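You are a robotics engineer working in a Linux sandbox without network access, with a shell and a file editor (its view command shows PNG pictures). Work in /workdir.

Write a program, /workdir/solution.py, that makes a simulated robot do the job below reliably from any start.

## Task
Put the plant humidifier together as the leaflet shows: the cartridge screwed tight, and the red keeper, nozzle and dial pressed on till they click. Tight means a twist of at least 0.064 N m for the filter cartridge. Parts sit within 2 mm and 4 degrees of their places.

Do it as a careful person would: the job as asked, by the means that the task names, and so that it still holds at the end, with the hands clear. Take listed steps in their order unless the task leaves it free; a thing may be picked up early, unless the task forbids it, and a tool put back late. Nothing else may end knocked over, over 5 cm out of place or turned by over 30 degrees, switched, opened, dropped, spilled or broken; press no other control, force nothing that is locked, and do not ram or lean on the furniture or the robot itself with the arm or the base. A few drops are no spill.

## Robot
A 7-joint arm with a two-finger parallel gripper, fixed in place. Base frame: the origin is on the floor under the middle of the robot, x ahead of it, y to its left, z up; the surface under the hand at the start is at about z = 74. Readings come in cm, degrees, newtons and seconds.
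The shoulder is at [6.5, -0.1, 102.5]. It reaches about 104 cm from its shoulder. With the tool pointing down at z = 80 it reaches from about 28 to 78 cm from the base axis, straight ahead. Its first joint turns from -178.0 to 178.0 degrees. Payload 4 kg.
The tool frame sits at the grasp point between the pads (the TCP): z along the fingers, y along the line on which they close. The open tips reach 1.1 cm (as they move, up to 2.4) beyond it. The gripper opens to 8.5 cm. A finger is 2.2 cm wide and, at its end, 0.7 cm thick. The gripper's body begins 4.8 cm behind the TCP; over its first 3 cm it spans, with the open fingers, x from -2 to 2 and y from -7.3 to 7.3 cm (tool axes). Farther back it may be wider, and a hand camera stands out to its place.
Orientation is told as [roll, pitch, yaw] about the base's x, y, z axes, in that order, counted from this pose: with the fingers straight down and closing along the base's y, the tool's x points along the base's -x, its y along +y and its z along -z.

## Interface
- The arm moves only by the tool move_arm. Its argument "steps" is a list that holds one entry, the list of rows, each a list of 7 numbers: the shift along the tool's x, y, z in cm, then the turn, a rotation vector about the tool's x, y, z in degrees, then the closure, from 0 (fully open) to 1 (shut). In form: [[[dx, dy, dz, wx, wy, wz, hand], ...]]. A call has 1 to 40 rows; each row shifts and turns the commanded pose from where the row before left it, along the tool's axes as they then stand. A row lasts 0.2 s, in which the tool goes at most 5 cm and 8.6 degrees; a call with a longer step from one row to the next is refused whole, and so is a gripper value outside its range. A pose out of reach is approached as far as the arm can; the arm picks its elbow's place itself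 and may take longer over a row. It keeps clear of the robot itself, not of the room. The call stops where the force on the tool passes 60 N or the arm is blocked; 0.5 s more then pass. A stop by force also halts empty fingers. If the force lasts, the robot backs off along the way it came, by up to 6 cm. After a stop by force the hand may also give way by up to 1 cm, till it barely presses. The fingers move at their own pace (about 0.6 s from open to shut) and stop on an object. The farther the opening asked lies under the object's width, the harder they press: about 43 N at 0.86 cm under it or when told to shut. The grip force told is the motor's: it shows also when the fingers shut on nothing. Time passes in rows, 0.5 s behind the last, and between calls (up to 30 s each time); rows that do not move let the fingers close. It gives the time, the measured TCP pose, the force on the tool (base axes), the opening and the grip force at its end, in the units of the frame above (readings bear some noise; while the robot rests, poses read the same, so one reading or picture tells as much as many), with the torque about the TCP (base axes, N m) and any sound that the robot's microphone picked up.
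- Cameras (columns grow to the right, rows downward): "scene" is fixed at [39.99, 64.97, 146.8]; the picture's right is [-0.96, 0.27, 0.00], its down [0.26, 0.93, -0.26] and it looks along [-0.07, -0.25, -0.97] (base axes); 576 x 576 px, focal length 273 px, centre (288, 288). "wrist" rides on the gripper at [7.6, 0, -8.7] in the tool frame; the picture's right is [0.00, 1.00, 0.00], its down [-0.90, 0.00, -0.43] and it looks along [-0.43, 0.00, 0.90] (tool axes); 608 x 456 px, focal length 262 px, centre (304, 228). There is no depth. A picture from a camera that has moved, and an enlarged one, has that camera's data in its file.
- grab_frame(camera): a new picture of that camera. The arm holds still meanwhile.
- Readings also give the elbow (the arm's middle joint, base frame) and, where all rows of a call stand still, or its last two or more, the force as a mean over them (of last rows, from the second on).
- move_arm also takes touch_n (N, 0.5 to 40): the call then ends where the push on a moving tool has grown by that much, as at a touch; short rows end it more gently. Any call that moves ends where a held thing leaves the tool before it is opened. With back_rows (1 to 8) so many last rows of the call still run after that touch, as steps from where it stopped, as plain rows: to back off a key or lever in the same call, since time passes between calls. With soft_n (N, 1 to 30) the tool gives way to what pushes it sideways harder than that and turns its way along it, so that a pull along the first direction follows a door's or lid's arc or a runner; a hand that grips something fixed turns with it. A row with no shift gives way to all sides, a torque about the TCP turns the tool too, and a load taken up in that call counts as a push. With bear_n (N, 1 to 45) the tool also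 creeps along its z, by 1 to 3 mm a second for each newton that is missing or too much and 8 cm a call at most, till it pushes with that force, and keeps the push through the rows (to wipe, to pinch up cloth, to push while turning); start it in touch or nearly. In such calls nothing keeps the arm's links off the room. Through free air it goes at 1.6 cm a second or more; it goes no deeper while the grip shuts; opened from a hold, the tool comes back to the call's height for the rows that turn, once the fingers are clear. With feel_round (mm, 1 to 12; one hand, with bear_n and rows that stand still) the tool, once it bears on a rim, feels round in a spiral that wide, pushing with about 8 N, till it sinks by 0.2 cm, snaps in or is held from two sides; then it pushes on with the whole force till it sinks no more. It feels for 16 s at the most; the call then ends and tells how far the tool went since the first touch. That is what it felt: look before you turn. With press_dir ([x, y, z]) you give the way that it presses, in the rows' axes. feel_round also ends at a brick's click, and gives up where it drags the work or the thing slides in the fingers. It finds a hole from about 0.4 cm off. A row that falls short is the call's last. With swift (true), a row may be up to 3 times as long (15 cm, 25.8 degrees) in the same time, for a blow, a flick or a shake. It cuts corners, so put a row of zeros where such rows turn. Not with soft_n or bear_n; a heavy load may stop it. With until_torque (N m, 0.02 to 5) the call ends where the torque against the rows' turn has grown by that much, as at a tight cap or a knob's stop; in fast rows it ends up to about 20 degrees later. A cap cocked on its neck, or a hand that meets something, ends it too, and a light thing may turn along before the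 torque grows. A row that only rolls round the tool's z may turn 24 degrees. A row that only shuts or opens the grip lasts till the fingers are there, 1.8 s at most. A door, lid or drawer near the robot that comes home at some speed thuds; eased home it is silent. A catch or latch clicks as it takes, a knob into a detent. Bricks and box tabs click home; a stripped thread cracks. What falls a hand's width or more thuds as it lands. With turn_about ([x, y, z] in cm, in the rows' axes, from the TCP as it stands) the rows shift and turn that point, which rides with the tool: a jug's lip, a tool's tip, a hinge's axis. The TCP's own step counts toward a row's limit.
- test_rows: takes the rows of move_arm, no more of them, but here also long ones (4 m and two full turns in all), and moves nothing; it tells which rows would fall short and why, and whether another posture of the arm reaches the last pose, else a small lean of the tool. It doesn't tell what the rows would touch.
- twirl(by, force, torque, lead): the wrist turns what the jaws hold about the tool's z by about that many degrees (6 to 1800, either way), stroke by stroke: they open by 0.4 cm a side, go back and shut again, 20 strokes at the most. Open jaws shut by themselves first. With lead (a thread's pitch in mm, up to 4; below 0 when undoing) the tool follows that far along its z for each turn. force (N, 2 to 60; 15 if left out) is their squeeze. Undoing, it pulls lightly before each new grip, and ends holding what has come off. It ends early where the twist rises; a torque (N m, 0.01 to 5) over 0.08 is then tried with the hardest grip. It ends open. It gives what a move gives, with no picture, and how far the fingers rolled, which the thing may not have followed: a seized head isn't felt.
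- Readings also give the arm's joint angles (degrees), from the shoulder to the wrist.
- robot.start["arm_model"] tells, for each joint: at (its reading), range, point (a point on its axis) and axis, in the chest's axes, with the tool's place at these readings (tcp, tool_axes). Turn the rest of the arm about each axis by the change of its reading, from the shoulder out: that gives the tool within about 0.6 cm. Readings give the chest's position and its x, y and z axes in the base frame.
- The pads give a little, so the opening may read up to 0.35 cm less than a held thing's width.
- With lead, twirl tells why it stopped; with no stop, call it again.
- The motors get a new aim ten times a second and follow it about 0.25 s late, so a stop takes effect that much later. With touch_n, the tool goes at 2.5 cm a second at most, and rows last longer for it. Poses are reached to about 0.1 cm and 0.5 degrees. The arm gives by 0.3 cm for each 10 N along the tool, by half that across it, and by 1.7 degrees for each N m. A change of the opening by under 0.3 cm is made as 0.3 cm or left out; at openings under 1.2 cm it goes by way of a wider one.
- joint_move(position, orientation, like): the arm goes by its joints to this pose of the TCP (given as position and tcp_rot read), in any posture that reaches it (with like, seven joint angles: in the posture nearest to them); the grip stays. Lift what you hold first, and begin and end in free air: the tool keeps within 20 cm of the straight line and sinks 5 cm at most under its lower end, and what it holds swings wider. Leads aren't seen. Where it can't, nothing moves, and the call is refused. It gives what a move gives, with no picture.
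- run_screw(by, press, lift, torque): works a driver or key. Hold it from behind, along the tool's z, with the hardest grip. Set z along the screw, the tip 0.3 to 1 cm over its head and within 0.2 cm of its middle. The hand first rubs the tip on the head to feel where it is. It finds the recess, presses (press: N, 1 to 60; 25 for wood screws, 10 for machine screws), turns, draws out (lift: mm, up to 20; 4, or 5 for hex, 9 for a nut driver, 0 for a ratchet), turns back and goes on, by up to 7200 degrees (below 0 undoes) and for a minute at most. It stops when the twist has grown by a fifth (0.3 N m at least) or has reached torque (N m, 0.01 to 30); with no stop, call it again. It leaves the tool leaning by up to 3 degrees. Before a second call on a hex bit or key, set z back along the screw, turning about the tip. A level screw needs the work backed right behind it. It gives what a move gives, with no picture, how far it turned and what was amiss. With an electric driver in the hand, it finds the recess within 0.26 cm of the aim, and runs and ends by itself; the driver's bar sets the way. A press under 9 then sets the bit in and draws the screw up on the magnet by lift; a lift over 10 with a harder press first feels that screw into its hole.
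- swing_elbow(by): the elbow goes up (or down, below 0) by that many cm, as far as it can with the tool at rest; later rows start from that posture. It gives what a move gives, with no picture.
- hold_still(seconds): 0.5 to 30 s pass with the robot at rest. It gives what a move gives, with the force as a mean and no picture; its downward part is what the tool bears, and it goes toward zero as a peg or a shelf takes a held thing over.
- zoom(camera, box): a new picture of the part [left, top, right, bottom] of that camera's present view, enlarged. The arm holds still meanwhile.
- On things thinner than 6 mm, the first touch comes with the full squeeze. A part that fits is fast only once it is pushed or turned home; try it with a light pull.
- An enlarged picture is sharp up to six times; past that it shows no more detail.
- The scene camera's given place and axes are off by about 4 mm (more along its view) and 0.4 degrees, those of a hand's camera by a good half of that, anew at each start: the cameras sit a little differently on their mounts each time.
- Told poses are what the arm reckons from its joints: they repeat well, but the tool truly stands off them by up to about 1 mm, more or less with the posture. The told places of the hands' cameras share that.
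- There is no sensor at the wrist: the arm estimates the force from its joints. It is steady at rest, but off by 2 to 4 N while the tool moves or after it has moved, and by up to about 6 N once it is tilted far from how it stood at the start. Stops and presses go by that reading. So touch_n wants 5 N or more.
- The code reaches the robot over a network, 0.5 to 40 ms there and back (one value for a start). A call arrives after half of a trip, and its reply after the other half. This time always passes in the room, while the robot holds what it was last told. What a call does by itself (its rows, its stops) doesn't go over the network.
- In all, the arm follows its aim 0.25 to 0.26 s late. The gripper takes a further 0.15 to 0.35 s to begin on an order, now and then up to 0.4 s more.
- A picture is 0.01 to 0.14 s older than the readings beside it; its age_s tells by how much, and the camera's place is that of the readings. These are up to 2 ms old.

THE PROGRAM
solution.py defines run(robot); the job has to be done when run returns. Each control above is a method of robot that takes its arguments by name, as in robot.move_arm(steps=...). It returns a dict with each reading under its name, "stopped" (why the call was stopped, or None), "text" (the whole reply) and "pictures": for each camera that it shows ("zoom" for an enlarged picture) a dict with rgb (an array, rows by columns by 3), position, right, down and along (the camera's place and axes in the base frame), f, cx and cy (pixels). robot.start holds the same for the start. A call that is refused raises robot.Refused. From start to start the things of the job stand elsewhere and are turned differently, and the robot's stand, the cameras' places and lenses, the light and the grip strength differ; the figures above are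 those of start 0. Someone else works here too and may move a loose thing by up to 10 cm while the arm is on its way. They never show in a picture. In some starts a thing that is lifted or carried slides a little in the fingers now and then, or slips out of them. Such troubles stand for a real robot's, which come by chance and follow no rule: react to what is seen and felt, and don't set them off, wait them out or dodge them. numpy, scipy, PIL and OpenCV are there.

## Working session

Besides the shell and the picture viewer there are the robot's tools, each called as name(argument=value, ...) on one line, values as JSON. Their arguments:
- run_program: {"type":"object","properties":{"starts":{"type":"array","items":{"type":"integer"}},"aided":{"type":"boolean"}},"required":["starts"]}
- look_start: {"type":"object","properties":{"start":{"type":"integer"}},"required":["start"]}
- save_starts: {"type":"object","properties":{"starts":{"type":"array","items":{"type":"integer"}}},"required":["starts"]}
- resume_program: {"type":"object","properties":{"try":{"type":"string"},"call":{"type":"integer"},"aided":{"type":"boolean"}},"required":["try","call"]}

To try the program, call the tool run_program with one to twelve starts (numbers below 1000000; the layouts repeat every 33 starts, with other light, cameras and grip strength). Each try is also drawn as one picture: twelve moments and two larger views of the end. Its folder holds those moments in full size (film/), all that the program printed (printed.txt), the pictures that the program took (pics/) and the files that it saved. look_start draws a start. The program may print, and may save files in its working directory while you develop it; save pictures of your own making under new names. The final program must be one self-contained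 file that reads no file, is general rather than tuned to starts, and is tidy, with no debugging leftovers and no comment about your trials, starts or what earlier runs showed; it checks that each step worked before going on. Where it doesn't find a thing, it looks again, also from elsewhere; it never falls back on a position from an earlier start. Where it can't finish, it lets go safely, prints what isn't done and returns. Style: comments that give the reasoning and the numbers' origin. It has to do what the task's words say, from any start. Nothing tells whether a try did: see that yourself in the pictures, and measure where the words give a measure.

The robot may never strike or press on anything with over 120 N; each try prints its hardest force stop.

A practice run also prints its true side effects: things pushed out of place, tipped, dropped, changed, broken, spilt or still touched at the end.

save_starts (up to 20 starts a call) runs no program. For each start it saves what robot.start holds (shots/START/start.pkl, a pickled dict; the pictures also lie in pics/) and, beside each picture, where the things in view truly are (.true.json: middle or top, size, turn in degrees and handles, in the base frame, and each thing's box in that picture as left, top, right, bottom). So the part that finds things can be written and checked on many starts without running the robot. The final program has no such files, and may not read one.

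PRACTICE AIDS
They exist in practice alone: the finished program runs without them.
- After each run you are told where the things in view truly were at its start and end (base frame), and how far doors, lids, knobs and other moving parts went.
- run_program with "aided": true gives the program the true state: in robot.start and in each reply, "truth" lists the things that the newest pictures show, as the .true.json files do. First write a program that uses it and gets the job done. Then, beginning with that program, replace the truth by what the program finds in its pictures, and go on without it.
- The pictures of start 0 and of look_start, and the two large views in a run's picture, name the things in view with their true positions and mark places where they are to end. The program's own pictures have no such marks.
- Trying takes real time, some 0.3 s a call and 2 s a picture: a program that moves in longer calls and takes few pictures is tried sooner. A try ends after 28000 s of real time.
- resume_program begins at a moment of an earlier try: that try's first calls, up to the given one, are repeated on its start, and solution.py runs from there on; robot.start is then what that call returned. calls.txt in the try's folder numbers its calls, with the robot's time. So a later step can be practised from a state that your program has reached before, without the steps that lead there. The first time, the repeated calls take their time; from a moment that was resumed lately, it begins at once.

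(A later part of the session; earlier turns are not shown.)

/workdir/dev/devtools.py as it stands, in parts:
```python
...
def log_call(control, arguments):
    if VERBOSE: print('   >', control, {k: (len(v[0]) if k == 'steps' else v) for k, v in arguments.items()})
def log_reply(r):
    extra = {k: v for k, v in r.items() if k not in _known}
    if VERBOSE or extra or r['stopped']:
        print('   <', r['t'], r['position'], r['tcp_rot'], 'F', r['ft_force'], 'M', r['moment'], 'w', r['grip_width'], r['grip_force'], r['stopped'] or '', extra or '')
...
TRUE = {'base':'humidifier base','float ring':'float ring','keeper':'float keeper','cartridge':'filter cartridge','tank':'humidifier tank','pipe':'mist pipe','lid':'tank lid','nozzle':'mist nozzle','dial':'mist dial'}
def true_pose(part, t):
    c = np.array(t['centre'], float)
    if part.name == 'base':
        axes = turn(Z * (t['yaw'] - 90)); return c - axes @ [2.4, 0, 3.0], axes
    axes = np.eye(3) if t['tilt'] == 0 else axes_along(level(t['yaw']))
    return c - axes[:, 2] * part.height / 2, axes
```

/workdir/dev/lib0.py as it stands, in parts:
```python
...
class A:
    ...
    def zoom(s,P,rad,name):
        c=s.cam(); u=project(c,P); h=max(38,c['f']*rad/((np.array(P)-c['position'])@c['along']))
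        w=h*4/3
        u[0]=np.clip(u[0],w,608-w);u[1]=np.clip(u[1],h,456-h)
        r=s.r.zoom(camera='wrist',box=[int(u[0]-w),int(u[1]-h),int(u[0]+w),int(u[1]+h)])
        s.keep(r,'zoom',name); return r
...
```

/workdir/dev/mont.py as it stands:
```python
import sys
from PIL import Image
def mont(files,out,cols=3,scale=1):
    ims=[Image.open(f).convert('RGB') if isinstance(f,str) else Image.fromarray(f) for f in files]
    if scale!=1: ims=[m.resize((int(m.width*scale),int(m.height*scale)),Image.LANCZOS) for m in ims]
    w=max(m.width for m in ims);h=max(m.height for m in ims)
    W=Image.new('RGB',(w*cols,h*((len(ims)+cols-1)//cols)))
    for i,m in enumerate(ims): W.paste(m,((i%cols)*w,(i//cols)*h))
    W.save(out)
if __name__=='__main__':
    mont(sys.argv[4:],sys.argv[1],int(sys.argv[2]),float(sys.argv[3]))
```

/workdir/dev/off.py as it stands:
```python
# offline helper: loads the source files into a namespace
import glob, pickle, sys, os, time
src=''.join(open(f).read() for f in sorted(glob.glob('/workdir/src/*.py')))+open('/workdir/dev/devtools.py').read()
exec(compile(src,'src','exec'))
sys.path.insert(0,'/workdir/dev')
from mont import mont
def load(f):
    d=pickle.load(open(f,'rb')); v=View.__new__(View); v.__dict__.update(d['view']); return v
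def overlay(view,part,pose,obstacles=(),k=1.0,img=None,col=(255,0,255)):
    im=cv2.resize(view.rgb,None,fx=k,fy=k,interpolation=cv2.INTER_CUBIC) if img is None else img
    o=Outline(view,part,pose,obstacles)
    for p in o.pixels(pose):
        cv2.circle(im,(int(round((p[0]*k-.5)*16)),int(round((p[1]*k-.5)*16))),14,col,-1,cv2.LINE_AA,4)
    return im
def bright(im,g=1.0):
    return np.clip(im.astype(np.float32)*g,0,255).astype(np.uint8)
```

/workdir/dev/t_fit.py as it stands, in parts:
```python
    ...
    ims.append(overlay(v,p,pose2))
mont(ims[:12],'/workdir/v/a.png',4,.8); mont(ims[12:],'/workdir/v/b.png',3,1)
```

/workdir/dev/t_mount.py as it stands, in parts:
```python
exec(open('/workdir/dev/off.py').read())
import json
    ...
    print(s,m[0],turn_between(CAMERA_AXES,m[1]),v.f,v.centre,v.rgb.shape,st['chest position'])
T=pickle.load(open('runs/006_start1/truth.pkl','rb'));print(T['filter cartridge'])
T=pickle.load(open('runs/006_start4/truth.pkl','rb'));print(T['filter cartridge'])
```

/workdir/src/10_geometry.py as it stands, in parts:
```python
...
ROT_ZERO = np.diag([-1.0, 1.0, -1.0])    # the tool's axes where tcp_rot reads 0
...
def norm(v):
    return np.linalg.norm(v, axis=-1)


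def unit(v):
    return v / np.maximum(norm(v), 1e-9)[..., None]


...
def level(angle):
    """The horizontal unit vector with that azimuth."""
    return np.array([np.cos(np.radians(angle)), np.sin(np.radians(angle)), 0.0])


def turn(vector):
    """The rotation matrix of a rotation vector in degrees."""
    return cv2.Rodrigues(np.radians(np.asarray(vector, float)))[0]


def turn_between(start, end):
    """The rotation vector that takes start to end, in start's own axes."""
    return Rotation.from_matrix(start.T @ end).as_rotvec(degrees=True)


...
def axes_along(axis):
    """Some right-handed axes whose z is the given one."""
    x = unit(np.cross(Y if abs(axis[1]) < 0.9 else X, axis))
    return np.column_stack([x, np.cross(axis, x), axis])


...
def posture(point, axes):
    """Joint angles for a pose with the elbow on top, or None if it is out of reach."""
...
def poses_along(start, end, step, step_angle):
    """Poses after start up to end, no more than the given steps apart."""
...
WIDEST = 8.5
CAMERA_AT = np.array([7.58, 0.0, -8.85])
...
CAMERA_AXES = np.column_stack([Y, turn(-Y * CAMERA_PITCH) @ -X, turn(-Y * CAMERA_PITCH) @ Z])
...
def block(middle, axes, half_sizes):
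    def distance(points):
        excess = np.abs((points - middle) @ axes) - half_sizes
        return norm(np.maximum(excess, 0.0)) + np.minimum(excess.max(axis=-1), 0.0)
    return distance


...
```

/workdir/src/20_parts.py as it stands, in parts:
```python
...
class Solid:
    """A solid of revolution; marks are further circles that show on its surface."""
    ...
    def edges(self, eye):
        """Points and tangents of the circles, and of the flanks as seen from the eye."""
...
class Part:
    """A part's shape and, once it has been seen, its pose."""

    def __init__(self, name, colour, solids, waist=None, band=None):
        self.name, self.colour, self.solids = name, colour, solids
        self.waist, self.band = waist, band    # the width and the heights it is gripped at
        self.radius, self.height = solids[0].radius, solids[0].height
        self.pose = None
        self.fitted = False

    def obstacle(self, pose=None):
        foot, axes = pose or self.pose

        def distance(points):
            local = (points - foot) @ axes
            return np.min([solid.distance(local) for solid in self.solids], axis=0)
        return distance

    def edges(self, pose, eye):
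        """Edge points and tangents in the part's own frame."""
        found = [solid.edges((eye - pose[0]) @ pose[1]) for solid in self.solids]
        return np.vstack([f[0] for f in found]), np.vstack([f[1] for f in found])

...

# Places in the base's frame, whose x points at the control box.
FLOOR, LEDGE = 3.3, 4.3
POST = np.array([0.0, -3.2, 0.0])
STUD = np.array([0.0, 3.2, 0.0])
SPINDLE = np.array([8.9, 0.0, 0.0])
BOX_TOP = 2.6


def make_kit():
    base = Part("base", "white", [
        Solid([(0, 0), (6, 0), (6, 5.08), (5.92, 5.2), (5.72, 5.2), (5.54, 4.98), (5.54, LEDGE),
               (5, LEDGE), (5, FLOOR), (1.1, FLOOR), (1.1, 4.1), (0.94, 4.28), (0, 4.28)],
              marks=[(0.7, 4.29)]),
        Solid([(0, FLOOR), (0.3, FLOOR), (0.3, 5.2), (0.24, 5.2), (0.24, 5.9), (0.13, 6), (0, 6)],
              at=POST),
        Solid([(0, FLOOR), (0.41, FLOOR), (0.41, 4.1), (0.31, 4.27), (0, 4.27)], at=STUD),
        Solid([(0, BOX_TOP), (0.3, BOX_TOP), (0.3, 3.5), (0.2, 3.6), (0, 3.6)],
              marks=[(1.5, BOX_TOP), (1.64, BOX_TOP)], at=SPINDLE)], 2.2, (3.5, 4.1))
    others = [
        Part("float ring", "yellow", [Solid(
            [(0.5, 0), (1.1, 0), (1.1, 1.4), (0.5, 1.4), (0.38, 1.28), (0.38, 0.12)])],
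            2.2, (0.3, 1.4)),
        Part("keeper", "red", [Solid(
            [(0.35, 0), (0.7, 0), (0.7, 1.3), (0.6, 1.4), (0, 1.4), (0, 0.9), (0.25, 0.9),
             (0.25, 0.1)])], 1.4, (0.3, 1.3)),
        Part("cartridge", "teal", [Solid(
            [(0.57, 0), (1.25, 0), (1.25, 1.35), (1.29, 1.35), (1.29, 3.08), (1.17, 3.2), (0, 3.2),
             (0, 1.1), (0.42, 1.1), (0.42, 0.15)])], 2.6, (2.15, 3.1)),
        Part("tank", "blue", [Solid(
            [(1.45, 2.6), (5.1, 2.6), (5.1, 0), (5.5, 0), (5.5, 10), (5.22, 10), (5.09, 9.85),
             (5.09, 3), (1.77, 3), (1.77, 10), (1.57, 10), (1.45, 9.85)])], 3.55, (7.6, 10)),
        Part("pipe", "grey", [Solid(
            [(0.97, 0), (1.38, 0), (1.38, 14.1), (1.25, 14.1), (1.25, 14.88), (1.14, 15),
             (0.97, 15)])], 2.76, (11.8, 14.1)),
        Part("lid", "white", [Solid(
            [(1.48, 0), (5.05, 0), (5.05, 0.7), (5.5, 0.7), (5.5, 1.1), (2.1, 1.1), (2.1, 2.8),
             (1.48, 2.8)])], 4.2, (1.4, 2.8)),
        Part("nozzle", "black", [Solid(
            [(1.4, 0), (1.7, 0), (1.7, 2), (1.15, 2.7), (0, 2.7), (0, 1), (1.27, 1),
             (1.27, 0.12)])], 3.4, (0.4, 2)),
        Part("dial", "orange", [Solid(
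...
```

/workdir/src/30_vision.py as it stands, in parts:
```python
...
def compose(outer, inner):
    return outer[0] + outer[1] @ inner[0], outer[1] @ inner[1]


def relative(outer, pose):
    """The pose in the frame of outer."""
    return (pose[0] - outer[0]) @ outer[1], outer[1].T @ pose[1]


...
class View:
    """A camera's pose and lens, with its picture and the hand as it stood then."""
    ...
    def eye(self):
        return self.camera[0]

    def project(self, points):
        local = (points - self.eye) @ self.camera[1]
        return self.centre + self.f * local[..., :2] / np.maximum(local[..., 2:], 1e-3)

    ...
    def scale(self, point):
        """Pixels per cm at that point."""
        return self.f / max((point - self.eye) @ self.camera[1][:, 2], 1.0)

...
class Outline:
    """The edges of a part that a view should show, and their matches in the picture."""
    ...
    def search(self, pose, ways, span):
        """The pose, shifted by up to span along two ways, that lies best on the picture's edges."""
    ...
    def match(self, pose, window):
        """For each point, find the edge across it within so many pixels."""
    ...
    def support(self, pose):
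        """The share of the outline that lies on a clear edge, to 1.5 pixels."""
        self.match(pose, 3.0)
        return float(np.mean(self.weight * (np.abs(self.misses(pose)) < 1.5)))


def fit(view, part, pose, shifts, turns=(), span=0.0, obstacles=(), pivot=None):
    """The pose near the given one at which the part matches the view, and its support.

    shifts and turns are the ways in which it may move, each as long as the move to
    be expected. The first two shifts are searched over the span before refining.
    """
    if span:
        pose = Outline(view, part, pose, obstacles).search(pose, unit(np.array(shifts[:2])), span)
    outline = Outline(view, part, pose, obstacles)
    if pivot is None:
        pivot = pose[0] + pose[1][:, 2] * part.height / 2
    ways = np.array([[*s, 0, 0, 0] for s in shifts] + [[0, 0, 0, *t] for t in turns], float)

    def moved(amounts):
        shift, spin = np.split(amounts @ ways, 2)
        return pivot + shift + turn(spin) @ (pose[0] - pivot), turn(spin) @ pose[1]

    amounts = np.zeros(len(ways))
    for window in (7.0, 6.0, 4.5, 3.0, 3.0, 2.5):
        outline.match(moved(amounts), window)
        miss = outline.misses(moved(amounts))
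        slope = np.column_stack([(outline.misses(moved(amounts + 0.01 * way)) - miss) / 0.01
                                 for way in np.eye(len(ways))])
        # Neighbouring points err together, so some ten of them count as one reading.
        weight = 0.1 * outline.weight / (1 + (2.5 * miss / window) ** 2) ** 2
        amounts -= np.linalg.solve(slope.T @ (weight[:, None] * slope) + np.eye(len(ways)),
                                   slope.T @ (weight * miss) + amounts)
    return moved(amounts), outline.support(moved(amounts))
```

```bash
cd /workdir && python3 - <<'EOF'
import re
s=open('src/30_vision.py').read()
i=s.index('def fit(view')
s=s[:i]+'''def adjust(outlines, poses_for, unknowns):
    """The amounts for which poses_for(amounts) lays each outline on its picture's edges.

    An amount of 1 is what may be expected of that unknown beforehand.
    """
    def misses(amounts):
        return np.concatenate([o.misses(p) for o, p in zip(outlines, poses_for(amounts))])

    amounts = np.zeros(unknowns)
    for window in (7.0, 7.0, 6.0, 5.0, 4.0, 3.0, 3.0, 2.5):
        for outline, pose in zip(outlines, poses_for(amounts)):
            outline.match(pose, window)
        miss = misses(amounts)
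        slope = np.column_stack([misses(amounts + 0.01 * way) - miss
                                 for way in np.eye(unknowns)]) / 0.01
        # Neighbouring points err together, so some ten of them count as one reading.
        weight = 0.1 * np.concatenate([outline.weight for outline in outlines])
        weight /= (1 + (2.5 * miss / window) ** 2) ** 2
        amounts -= np.linalg.solve(slope.T @ (weight[:, None] * slope) + np.eye(unknowns),
                                   slope.T @ (weight * miss) + amounts)
    return amounts


def nudged(pose, shift, spin, pivot):
    return pivot + shift + turn(spin) @ (pose[0] - pivot), turn(spin) @ pose[1]


def fit(view, part, pose, shifts, turns=(), span=0.0, obstacles=(), pivot=None):
    """The pose near the given one at which the part matches the view, and its support.

    shifts and turns are the ways in which it may move, each as long as the move to
    be expected. The first two shifts are searched over the span before refining.
    """
    if span:
        pose = Outline(view, part, pose, obstacles).search(pose, unit(np.array(shifts[:2])), span)
    outline = Outline(view, part, pose, obstacles)
    if pivot is None:
        pivot = pose[0] + pose[1][:, 2] * part.height / 2
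    ways = np.array([[*s, 0, 0, 0] for s in shifts] + [[0, 0, 0, *t] for t in turns], float)

    def poses_for(amounts):
        return [nudged(pose, *np.split(amounts @ ways, 2), pivot)]

    best = poses_for(adjust([outline], poses_for, len(ways)))[0]
    return best, outline.support(best)
'''
open('src/30_vision.py','w').write(s)
EOF
cat > dev/t_fit2.py <<'EOF'
exec(open('/workdir/dev/off.py').read())
d=sys.argv[1]
T=pickle.load(open(d+'/truth.pkl','rb')); kit=make_kit()
ims=[]
for f in sorted(glob.glob(d+'/k*.pkl'))[5:]:
    n=f.split('/')[-1][5:-4].replace('_',' '); p=kit[n]; v=load(f); tp=true_pose(p,T[TRUE[n]])
    cands=[tp]
    if n=='cartridge': cands.append((tp[0]+tp[1][:,2]*3.2,axes_along(-tp[1][:,2])))
    turns=[Z*5] if n in('base','cartridge') else []
    res=[]
    for c in cands:
      for dz in (-.6,-.3,0,.3):
        res.append(fit(v,p,(c[0]+Z*dz,c[1]),[X,Y,Z],turns,span=.8)+(c,))
    pose,s,c=max(res,key=lambda r:r[1])
    mid=lambda q:q[0]+q[1][:,2]*p.height/2
    print('%-11s'%n,mid(pose)-mid(c),'%.2f'%s,'cam frame',(mid(pose)-mid(c))@v.camera[1],'dist %.1f'%norm(mid(pose)-v.eye),v.camera[1][:,2], c is tp)
    ims.append(overlay(v,p,pose))
mont(ims[:12],'/workdir/v/a.png',4,.8); mont(ims[12:],'/workdir/v/b.png',3,1)
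EOF
python3 dev/t_fit2.py runs/006_start4; python3 dev/t_fit2.py runs/006_start1
```

```text
base        [0.09 0.02 0.26] 0.76 cam frame [ 0.03 -0.08 -0.26] dist 21.8 [-0. -0. -1.] True
base        [ 0.04 -0.04  0.24] 0.72 cam frame [ 0.06 -0.11 -0.21] dist 21.8 [ 0.3   0.39 -0.87] True
base        [-0.04  0.24  0.21] 0.75 cam frame [ 0.12 -0.1  -0.28] dist 21.7 [ 0.26 -0.34 -0.9 ] True
base        [0.13 0.05 0.27] 0.75 cam frame [ 0.04 -0.06 -0.3 ] dist 21.7 [-0.21 -0.16 -0.96] True
float ring  [0.13 0.01 0.26] 0.72 cam frame [ 0.04 -0.07 -0.28] dist 19.7 [-0.17 -0.07 -0.98] True
float ring  [ 0.04 -0.08  0.29] 0.80 cam frame [ 0.07 -0.09 -0.28] dist 19.7 [ 0.18  0.45 -0.87] True
keeper      [ 0.12 -0.07  0.23] 0.92 cam frame [ 0.07 -0.07 -0.25] dist 19.7 [-0.18 -0.   -0.98] True
keeper      [-0.1  -0.17  0.13] 0.76 cam frame [ 0.05 -0.08 -0.21] dist 19.8 [ 0.15  0.56 -0.82] True
cartridge   [ 0.13  0.02 -0.16] 0.58 cam frame [ 0.11 -0.1   0.14] dist 20.1 [-0.07 -0.17 -0.98] False
cartridge   [ 0.05 -0.2   0.1 ] 0.67 cam frame [ 0.07 -0.1  -0.2 ] dist 19.8 [-0.34  0.47 -0.81] False
cartridge   [0.01 0.15 0.12] 0.64 cam frame [ 0.06 -0.05 -0.17] dist 19.7 [ 0.18 -0.48 -0.86] False
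tank        [0.08 0.03 0.22] 0.81 cam frame [ 0.04 -0.07 -0.22] dist 25.7 [-0.01 -0.   -1.  ] True
tank        [ 0.02 -0.06  0.22] 0.76 cam frame [ 0.04 -0.06 -0.22] dist 25.3 [ 0.18  0.46 -0.87] True
pipe        [ 0.05 -0.09  0.24] 0.80 cam frame [ 0.1  -0.03 -0.24] dist 26.3 [ 0.07  0.04 -1.  ] True
pipe        [ 0.05 -0.06  0.23] 0.79 cam frame [ 0.08 -0.05 -0.23] dist 25.6 [ 0.18  0.18 -0.97] True
lid         [ 0.07 -0.03  0.21] 0.80 cam frame [ 0.05 -0.06 -0.21] dist 21.7 [-0. -0. -1.] True
lid         [-0.01 -0.06  0.2 ] 0.80 cam frame [ 0.04 -0.07 -0.19] dist 21.8 [ 0.41  0.28 -0.87] True
nozzle      [ 0.08 -0.02  0.29] 0.56 cam frame [ 0.02 -0.03 -0.3 ] dist 19.6 [-0.18 -0.01 -0.98] True
nozzle      [-0.01 -0.06  0.31] 0.49 cam frame [ 0.03 -0.11 -0.29] dist 19.7 [ 0.32  0.38 -0.87] True
dial        [ 0.13 -0.07  0.1 ] 0.48 cam frame [ 0.14 -0.06 -0.1 ] dist 19.9 [-0. -0. -1.] True
dial        [0.02 0.01 0.1 ] 0.38 cam frame [-0.02 -0.05 -0.08] dist 20.0 [ 0.41 -0.06 -0.91] True
base        [-0.06 -0.12 -0.6 ] 0.76 cam frame [0.06 0.06 0.61] dist 22.7 [-0.08 -0.06 -0.99] True
base        [ 0.15  0.2  -0.5 ] 0.69 cam frame [0.01 0.03 0.55] dist 22.6 [ 0.29  0.4  -0.87] True
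base        [ 0.12 -0.26 -0.5 ] 0.76 cam frame [-0.07 -0.01  0.57] dist 22.8 [ 0.31 -0.39 -0.86] True
base        [-0.13 -0.19 -0.62] 0.72 cam frame [0.07 0.05 0.66] dist 22.7 [-0.21 -0.16 -0.96] True
float ring  [-0.02 -0.08 -0.51] 0.66 cam frame [-0.01 -0.01  0.52] dist 20.7 [-0.03 -0.18 -0.98] True
float ring  [-0.04  0.24 -0.55] 0.73 cam frame [ 0.02 -0.13  0.59] dist 20.7 [-0.06  0.58 -0.81] True
keeper      [-0.01  0.04 -0.57] 0.87 cam frame [-0.01 -0.04  0.57] dist 20.8 [-0.01 -0.01 -1.  ] True
keeper      [-0.09  0.27 -0.6 ] 0.79 cam frame [ 0.03 -0.12  0.65] dist 20.8 [-0.13  0.57 -0.81] True
cartridge   [-0.08 -0.04 -0.59] 0.64 cam frame [-0.08 -0.06  0.59] dist 20.7 [-0.01 -0.18 -0.98] False
cartridge   [-0.09  0.29 -0.53] 0.69 cam frame [ 0.1  -0.07  0.6 ] dist 20.7 [ 0.01  0.58 -0.81] False
cartridge   [-0.18 -0.26 -0.59] 0.69 cam frame [-0.09 -0.04  0.66] dist 20.8 [-0.15 -0.49 -0.86] False
tank        [ 0.04 -0.06 -0.66] 0.83 cam frame [0.07 0.02 0.66] dist 26.8 [-0.01 -0.   -1.  ] True
tank        [ 0.1   0.27 -0.55] 0.73 cam frame [-0.01  0.03  0.62] dist 26.2 [ 0.19  0.46 -0.87] True
pipe        [-0.   -0.   -0.65] 0.84 cam frame [ 0.01 -0.    0.65] dist 27.2 [-0.01  0.   -1.  ] True
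pipe        [ 0.21  0.23 -0.55] 0.79 cam frame [-0.03 -0.    0.63] dist 26.4 [ 0.37  0.33 -0.87] True
lid         [-0.01 -0.05 -0.63] 0.85 cam frame [ 0.03 -0.03  0.64] dist 22.6 [-0.08 -0.05 -1.  ] True
lid         [ 0.25  0.13 -0.56] 0.81 cam frame [ 0.03 -0.07  0.62] dist 22.7 [ 0.27  0.19 -0.94] True
nozzle      [-0.01 -0.   -0.6 ] 0.67 cam frame [-0.   -0.05  0.6 ] dist 20.7 [-0.09 -0.04 -1.  ] True
nozzle      [ 0.21  0.22 -0.46] 0.55 cam frame [-0.01 -0.09  0.54] dist 20.6 [ 0.29  0.29 -0.91] True
dial        [-0.09 -0.03 -0.75] 0.50 cam frame [ 0.04 -0.05  0.75] dist 20.9 [-0.18  0.01 -0.98] True
dial        [0.01 0.03 0.02] 0.46 cam frame [-0.01 -0.03 -0.  ] dist 20.1 [ 0.26  0.41 -0.87] True
```

```bash
cd /workdir
python3 - <<'EOF'
s=open('dev/devtools.py').read()
s=s.replace("axes_along(level(t['yaw']))","axes_along(-level(t['yaw']))")
open('dev/devtools.py','w').write(s)
EOF
cat > dev/t_dims.py <<'EOF'
# refine each circle of each part from calibrated close-ups
exec(open('/workdir/dev/off.py').read())
kit=make_kit(); data={}
for d,off in (('runs/006_start4',[.06,-.07,-.23]),('runs/006_start1',[.02,-.03,.62])):
    T=pickle.load(open(d+'/truth.pkl','rb'))
    for f in sorted(glob.glob(d+'/k*.pkl'))[5:]:
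        n=f.split('/')[-1][5:-4].replace('_',' '); p=kit[n]; v=load(f); tp=true_pose(p,T[TRUE[n]])
        v.camera=(v.eye-v.camera[1]@off,v.camera[1])
        pose,s=fit(v,p,tp,[X*.3,Y*.3,Z*(.1 if p.radius>3 else .01)],[Z*5] if n in('base','cartridge') else [],span=.5)
        data.setdefault(n,[]).append((v,pose))
pickle.dump({n:[(v.__dict__,p) for v,p in l] for n,l in data.items()},open('dev/dims.pkl','wb'))
def crop(v,p,pose,local,half,k):
    im=overlay(v,p,pose,k=k); raw=cv2.resize(v.rgb,None,fx=k,fy=k,interpolation=cv2.INTER_CUBIC)
    c=(v.project(pose[0]+pose[1]@local)*k).astype(int)
    f=lambda a:bright(np.pad(a,((half,half),(half,half),(0,0)))[c[1]:c[1]+2*half,c[0]:c[0]+2*half],1.3)
    return [f(raw),f(im)]
ims=[]
b=kit['base']
for i in (1,2,6): ims+=crop(data['base'][i][0],b,data['base'][i][1],SPINDLE+Z*3,225,3.5)
for n,i,z,k in (('dial',1,1,1.8),('dial',3,1,1.8),('lid',3,1,1.15)): ims+=crop(data[n][i][0],kit[n],data[n][i][1],Z*z,225,k)
mont(ims,'v/a.png',4,1)
EOF
python3 dev/t_dims.py
```

```text
(no output)
```

View /workdir/v/a.png

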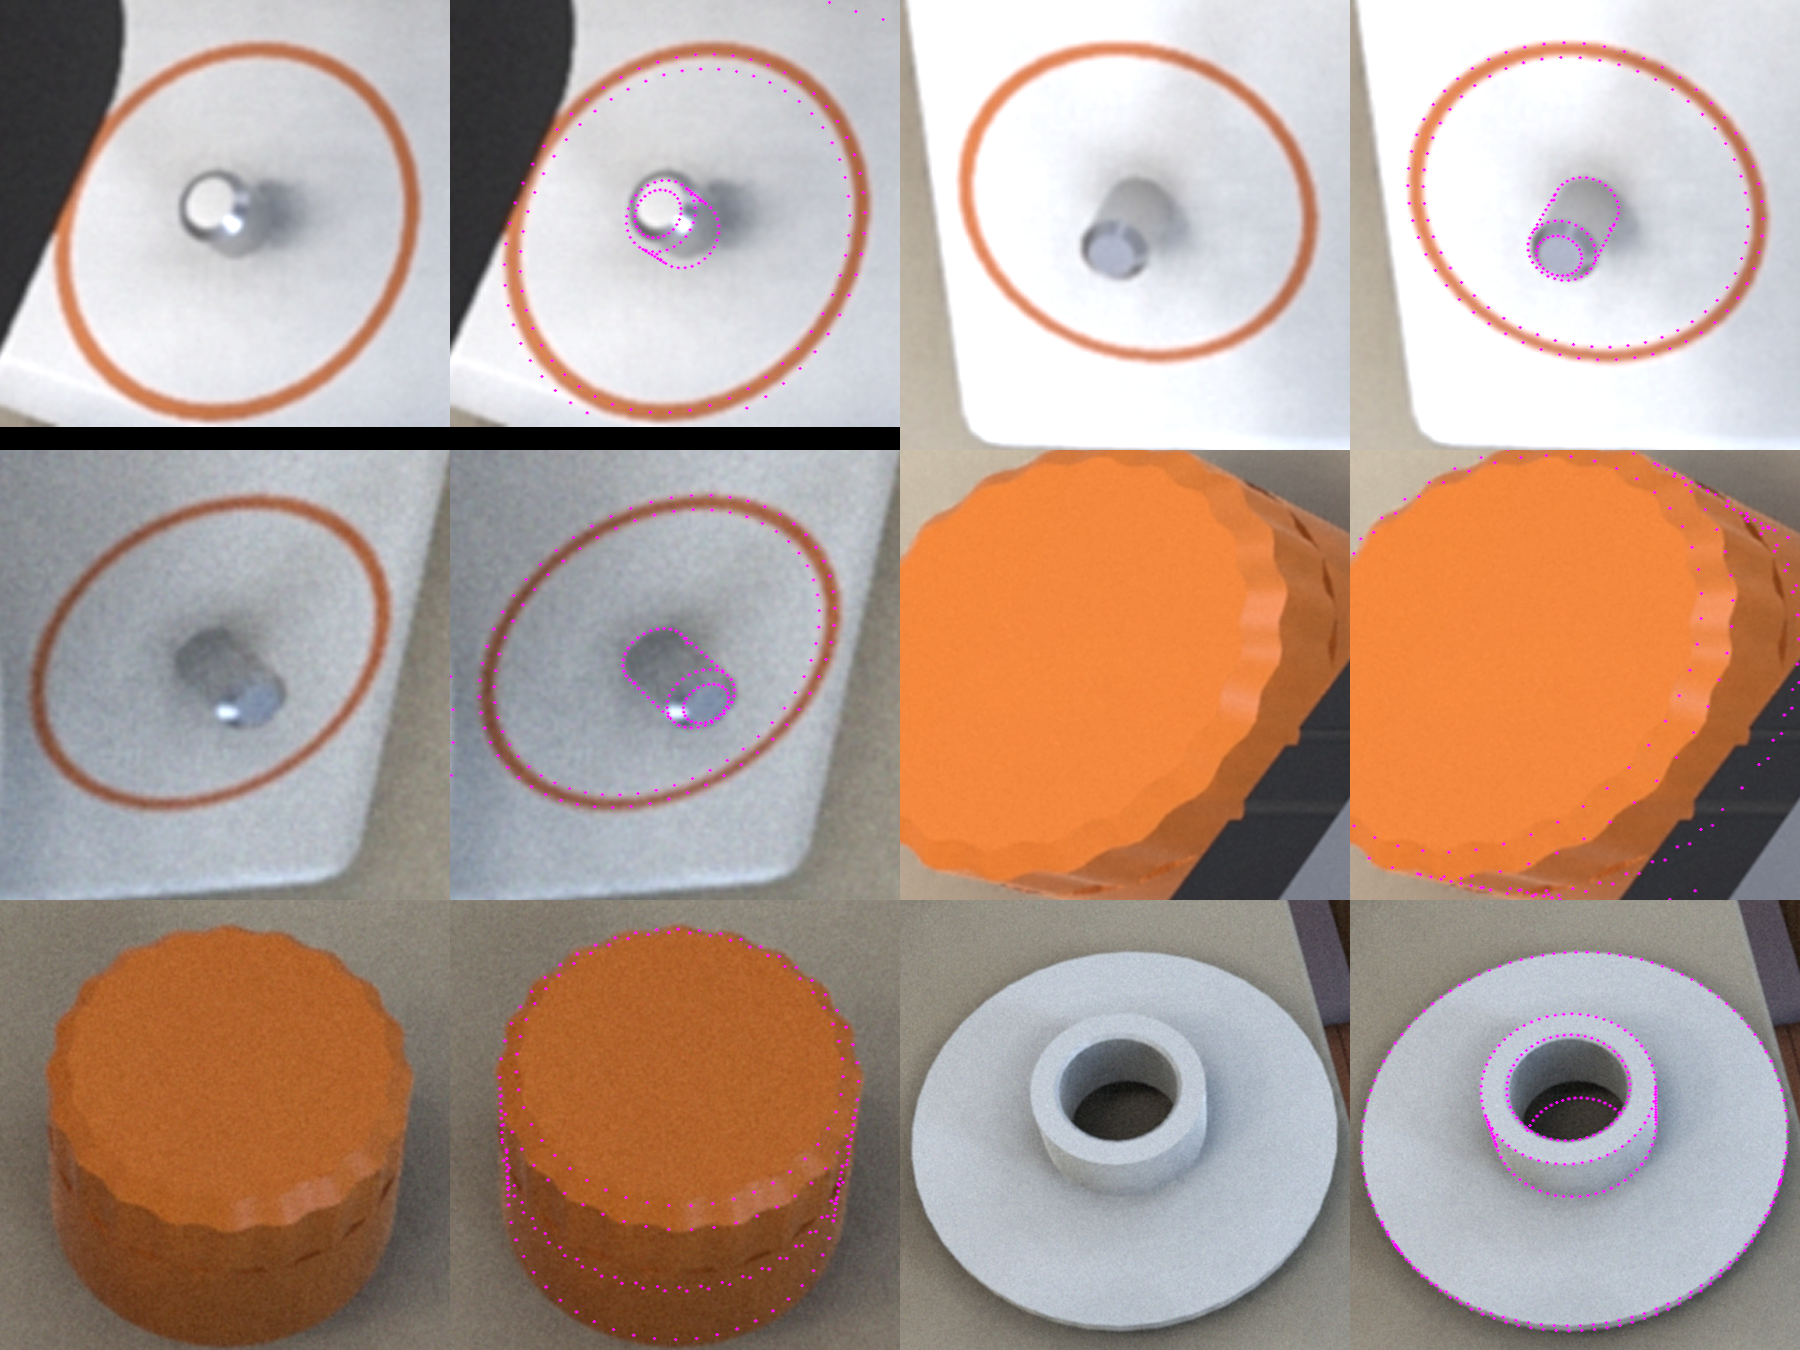

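```bash
cd /workdir && python3 - <<'EOF'
s=open('src/20_parts.py').read()
i=s.index('# Places in the base')
s=s[:i]+'''# Places in the base's frame, whose x points at the control box.
FLOOR, LEDGE, BOX_TOP = 3.3, 4.3, 2.6
POST = np.array([0.0, -3.2, 0.0])
STUD = np.array([0.0, 3.2, 0.0])
SPINDLE = np.array([8.9, 0.0, 0.0])


def make_kit():
    """The parts by name, in the leaflet's order."""
    base = Part("base", "white", [
        Solid([(0, 0), (6, 0), (6, 5.08), (5.92, 5.2), (5.72, 5.2), (5.54, 4.98), (5.54, LEDGE),
               (5, LEDGE), (5, FLOOR), (1.1, FLOOR), (1.1, 4.1), (0.94, 4.28), (0, 4.28)],
              marks=[(0.7, 4.29)]),
        Solid([(0, FLOOR), (0.3, FLOOR), (0.3, 5.2), (0.24, 5.2), (0.24, 5.9), (0.13, 6), (0, 6)],
              at=POST),
        Solid([(0, FLOOR), (0.41, FLOOR), (0.41, 4.1), (0.31, 4.27), (0, 4.27)], at=STUD),
        Solid([(0, BOX_TOP), (0.3, BOX_TOP), (0.3, 3.5), (0.2, 3.6), (0, 3.6)],
              marks=[(1.5, BOX_TOP), (1.64, BOX_TOP)], at=SPINDLE)], 2.2, 3.55)
    ring = Part("float ring", "yellow", [Solid(
        [(0.5, 0), (1.1, 0), (1.1, 1.4), (0.5, 1.4), (0.38, 1.28), (0.38, 0.12)])], 2.2, 0.4)
    keeper = Part("keeper", "red", [Solid(
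        [(0.35, 0), (0.7, 0), (0.7, 1.3), (0.6, 1.4), (0, 1.4), (0, 0.9), (0.25, 0.9),
         (0.25, 0.1)])], 1.4, 0.35)
    cartridge = Part("cartridge", "teal", [Solid(
        [(0.57, 0), (1.25, 0), (1.25, 1.35), (1.29, 1.35), (1.29, 3.08), (1.17, 3.2), (0, 3.2),
         (0, 1.1), (0.42, 1.1), (0.42, 0.15)])], 2.6, 2.15)
    tank = Part("tank", "blue", [Solid(
        [(1.45, 2.6), (5.1, 2.6), (5.1, 0), (5.5, 0), (5.5, 10), (5.22, 10), (5.09, 9.85),
         (5.09, 3), (1.77, 3), (1.77, 10), (1.57, 10), (1.45, 9.85)])], 3.55, 7.8)
    pipe = Part("pipe", "grey", [Solid(
        [(0.97, 0), (1.38, 0), (1.38, 14.1), (1.25, 14.1), (1.25, 14.88), (1.14, 15),
         (0.97, 15)])], 2.76, 11.8)
    lid = Part("lid", "white", [Solid(
        [(1.48, 0.7), (4.8, 0.7), (4.8, 0), (5.05, 0), (5.05, 0.7), (5.5, 0.7), (5.5, 1.1),
         (2.1, 1.1), (2.1, 2.8), (1.48, 2.8)])], 4.2, 1.4)
    nozzle = Part("nozzle", "black", [Solid(
        [(1.4, 0), (1.7, 0), (1.7, 2), (1.15, 2.7), (0, 2.7), (0, 1), (1.27, 1),
         (1.27, 0.12)])], 3.4, 0.4)
    dial = Part("dial", "orange", [Solid(
        [(0.42, 0), (1.26, 0), (1.26, 1.68), (1.14, 1.8), (0, 1.8), (0, 1.1), (0.31, 1.1),
         (0.31, 0.1)])], 2.6, 0.4)

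    # What each part goes on, where its foot ends up in that part's frame, how far above
    # that it first meets it, and how it is fastened.
    ring.goes_on(base, POST + FLOOR * Z, 2.7, "laid")
    keeper.goes_on(base, POST + 5.2 * Z, 0.8, "pressed")
    cartridge.goes_on(base, STUD + FLOOR * Z, 1.0, "screwed")
    tank.goes_on(base, LEDGE * Z, 0.9, "laid")
    pipe.goes_on(tank, 2.6 * Z, 7.4, "laid")
    lid.goes_on(tank, 9.3 * Z, 7.6, "laid")
    nozzle.goes_on(pipe, 14.1 * Z, 0.9, "pressed")
    dial.goes_on(base, SPINDLE + BOX_TOP * Z, 1.0, "pressed")
    return {part.name: part
            for part in (base, ring, keeper, cartridge, tank, pipe, lid, nozzle, dial)}


def control_box(pose):
    """The base's control box as an obstacle."""
    return block(pose[0] + pose[1] @ [8.2, 0.0, BOX_TOP / 2], pose[1], [2.6, 2.4, BOX_TOP / 2])
'''
s=s.replace('''    def __init__(self, name, colour, solids, waist=None, band=None):
        self.name, self.colour, self.solids = name, colour, solids
        self.waist, self.band = waist, band    # the width and the heights it is gripped at
        self.radius, self.height = solids[0].radius, solids[0].height
        self.pose = None
        self.fitted = False
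''','''    def __init__(self, name, colour, solids, waist, tips_at):
        self.name, self.colour, self.solids = name, colour, solids
        self.waist, self.tips_at = waist, tips_at    # gripped at this width, down to this height
        self.radius, self.height = solids[0].radius, solids[0].height
        self.pose = None                             # None while it is lost or in the hand
        self.host, self.fitted = None, False

    def goes_on(self, host, place, depth, fastening):
        self.host, self.place, self.depth, self.fastening = host, place, depth, fastening

    @property
    def seat(self):
        return self.host.point(self.place)
''')
open('src/20_parts.py','w').write(s)
EOF
cat > src/50_arm.py <<'EOF'


# --------------------------------------------------------------------------
# The robot
# --------------------------------------------------------------------------

class Arm:
    """The robot's controls in terms of poses, with its latest readings."""

    def __init__(self, robot):
        self.robot = robot
        self.mount = (CAMERA_AT, CAMERA_AXES)    # the wrist camera in the tool frame
        self.lens = {k: robot.start["pictures"]["wrist"][k] for k in ("f", "cx", "cy")}
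        self.heard = ""
        self.note(robot.start)
        self.asked = self.width

    def note(self, reply):
        self.reply, self.width = reply, reply["grip_width"]
        self.force = np.array(reply["ft_force"])
        axes = Rotation.from_euler("xyz", reply["tcp_rot"], degrees=True).as_matrix() @ ROT_ZERO
        self.pose = np.array(reply["position"]), axes
        self.heard += reply["text"].lower()
        log_reply(reply)  #DEV
        return reply["stopped"]

    def call(self, control, **arguments):
        """Run a control; gives the reason if it was stopped."""
        log_call(control, arguments)  #DEV
        return self.note(getattr(self.robot, control)(**arguments))

    def follow(self, poses, **options):
        """Move through the poses, one row each."""
        closure = float(np.clip(1.0 - self.asked / WIDEST, 0.0, 1.0))
        rows = [[*map(float, relative(a, b)[0]), *map(float, turn_between(a[1], b[1])), closure]
                for a, b in zip([self.pose, *poses], poses)]
        for first in range(0, len(rows), 40):
            stopped = self.call("move_arm", steps=[rows[first:first + 40]], **options)
            if stopped:
                return stopped
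        return None

    def shift(self, by, step=1.0, **options):
        """Move straight, by so much a row."""
        count = max(1, int(np.ceil(norm(by) / step)))
        point, axes = self.pose
        return self.follow([(point + by * (i + 1) / count, axes) for i in range(count)], **options)

    def rest(self):
        """Let the arm settle: it creeps for about half a second after a call."""
        self.call("hold_still", seconds=0.7)

    def trim(self, goal, within=0.05):
        """Steer by the readings onto a pose close by; the joints stick by about 0.1 cm."""
        for gain in (1.0, 1.0, 0.7, 0.7, 0.5):
            miss, twist = goal[0] - self.pose[0], turn_between(self.pose[1], goal[1])
            if norm(miss * [1, 1, 0.5]) < within and norm(twist[:2]) < 0.4:
                break
            twist *= norm(twist[:2]) > 0.3
            target = self.pose[0] + gain * miss, self.pose[1] @ turn(gain * twist)
            self.follow(poses_along(self.pose, target, 0.8, 3.0))
            self.rest()

    def jaws(self, opening):
        self.asked = float(np.clip(opening, 0.0, WIDEST))
        return self.follow([self.pose])

    def jump(self, pose):
        """Go by the joints, into the posture with the elbow on top."""
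        angles = Rotation.from_matrix(pose[1] @ ROT_ZERO.T).as_euler("xyz", degrees=True)
        return self.call("joint_move", position=pose[0].tolist(), orientation=angles.tolist(),
                         like=posture(*pose).tolist())

    def raise_elbow(self):
        """The elbow wanders sideways in long moves; the plans count on its being on top."""
        if abs(self.reply["joint angles"][2]) > 20.0:
            self.call("swing_elbow", by=30.0)

    def wrist_view(self, picture):
        return View(picture, compose(self.pose, self.mount), self.pose, self.width)

    def snap(self):
        """The wrist camera's whole picture."""
        reply = self.robot.grab_frame(camera="wrist")
        note_truth(reply)  #DEV
        return self.wrist_view(reply["pictures"]["wrist"])

    def close_up(self, points, margin):
        """An enlarged wrist picture that shows the points with a margin in cm round them."""
        lens = self.wrist_view(self.lens)
        points = np.atleast_2d(points)
        pixels, size = lens.project(points), 2 * lens.centre
        need = np.ptp(pixels, axis=0) / 2 + margin * lens.scale(points.mean(axis=0))
        half = size / 2 * np.clip((2 * need / size).max(), 1 / 6, 1.0)    # sharp up to six times
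        middle = np.clip((pixels.min(axis=0) + pixels.max(axis=0)) / 2, half, size - half)
        box = [int(round(v)) for v in (*(middle - half), *(middle + half))]
        reply = self.robot.zoom(camera="wrist", box=box)
        note_truth(reply)  #DEV
        return self.wrist_view(reply["pictures"]["zoom"])
EOF
cat >> dev/devtools.py <<'EOF'
TRUTH = {}
def note_truth(r):
    TRUTH.update({t['name']: t for t in r.get('truth') or []})
def say(*a):
    print(*[('%.2f' % v if isinstance(v, float) else v) for v in a])
EOF
python3 - <<'EOF'
import json,glob,numpy as np
# distances from kit parts to other things, over saved starts
K={'humidifier base','float ring','float keeper','filter cartridge','humidifier tank','mist pipe','tank lid','mist nozzle','mist dial'}
for s in range(20):
    T={}
    for f in glob.glob(f'/workdir/shots/{s}/**/*.true.json',recursive=True):
        d=json.load(open(f)); d=d if isinstance(d,list) else d.get('things',d)
        for t in d: T[t['name']]=t
    if s==0: print({n:t.get('size') for n,t in T.items()})
    best=[]
    for n,t in T.items():
        if n in K or 'centre' not in t or max(t['size'])>50: continue
        for k in K&set(T):
            a=np.radians(t.get('yaw',0)); d=np.array(T[k]['centre'][:2])-t['centre'][:2]
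            l=np.abs([d@[np.cos(a),np.sin(a)],d@[-np.sin(a),np.cos(a)]])-np.array(t['size'][:2])/2
            best.append((round(float(np.linalg.norm(np.maximum(l,0))),1),k,n,t['size'][2]))
    print(s,len(K&set(T)),sorted(best)[:2])
EOF
```

```text
{'humidifier base': [12.0, 16.8, 6.0], 'float ring': [2.2, 2.1, 1.4], 'humidifier tank': [11.0, 11.0, 10.0], 'mist pipe': [2.8, 2.8, 15.0], 'tank lid': [11.0, 11.0, 2.8], 'float keeper': [1.4, 1.4, 1.4], 'filter cartridge': [2.6, 2.6, 3.2], 'mist nozzle': [3.4, 3.4, 2.7], 'mist dial': [2.6, 2.6, 1.8], 'heat sink': [4.8, 4.8, 3.1], 'thumb knob': [2.9, 2.9, 2.6], 'light module': [2.6, 2.6, 1.8], 'lamp shade': [4.6, 4.6, 4.4]}
0 9 [(9.0, 'humidifier tank', 'thumb knob', 2.6), (14.0, 'humidifier tank', 'lamp shade', 4.4)]
1 9 [(13.6, 'float keeper', 'thumb knob', 2.6), (19.3, 'float keeper', 'lamp shade', 4.4)]
2 9 [(21.2, 'mist pipe', 'label holder', 3.0), (21.6, 'mist pipe', 'purple name label', 7.8)]
3 9 [(19.0, 'humidifier base', 'thumb knob', 2.6), (22.2, 'humidifier base', 'heat sink', 3.1)]
4 9 [(14.4, 'humidifier tank', 'thumb knob', 2.6), (19.0, 'humidifier tank', 'heat sink', 3.1)]
5 9 [(21.1, 'float ring', 'white name label', 7.8), (22.1, 'tank lid', 'white name label', 7.8)]
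6 9 []
7 9 [(15.8, 'humidifier tank', 'thumb knob', 2.6), (17.2, 'humidifier tank', 'heat sink', 3.1)]
8 9 [(15.8, 'mist pipe', 'purple name label', 7.8), (15.9, 'mist pipe', 'label holder', 3.0)]
9 9 [(17.7, 'mist dial', 'label holder', 3.0), (18.1, 'mist dial', 'white name label', 7.8)]
10 9 [(11.7, 'humidifier tank', 'thumb knob', 2.6), (17.2, 'humidifier tank', 'heat sink', 3.1)]
11 9 []
12 9 [(16.4, 'mist pipe', 'white name label', 7.8), (16.8, 'mist pipe', 'label holder', 3.0)]
13 9 []
14 9 [(18.8, 'humidifier tank', 'thumb knob', 2.6), (20.0, 'humidifier tank', 'heat sink', 3.1)]
15 9 [(12.4, 'humidifier tank', 'heat sink', 3.1), (16.9, 'humidifier base', 'thumb knob', 2.6)]
16 9 []
17 9 [(17.6, 'filter cartridge', 'heat sink', 3.1), (19.2, 'humidifier tank', 'heat sink', 3.1)]
18 9 [(13.0, 'humidifier tank', 'thumb knob', 2.6), (17.1, 'humidifier tank', 'heat sink', 3.1)]
19 9 [(11.1, 'humidifier tank', 'thumb knob', 2.6), (15.5, 'float ring', 'thumb knob', 2.6)]
```

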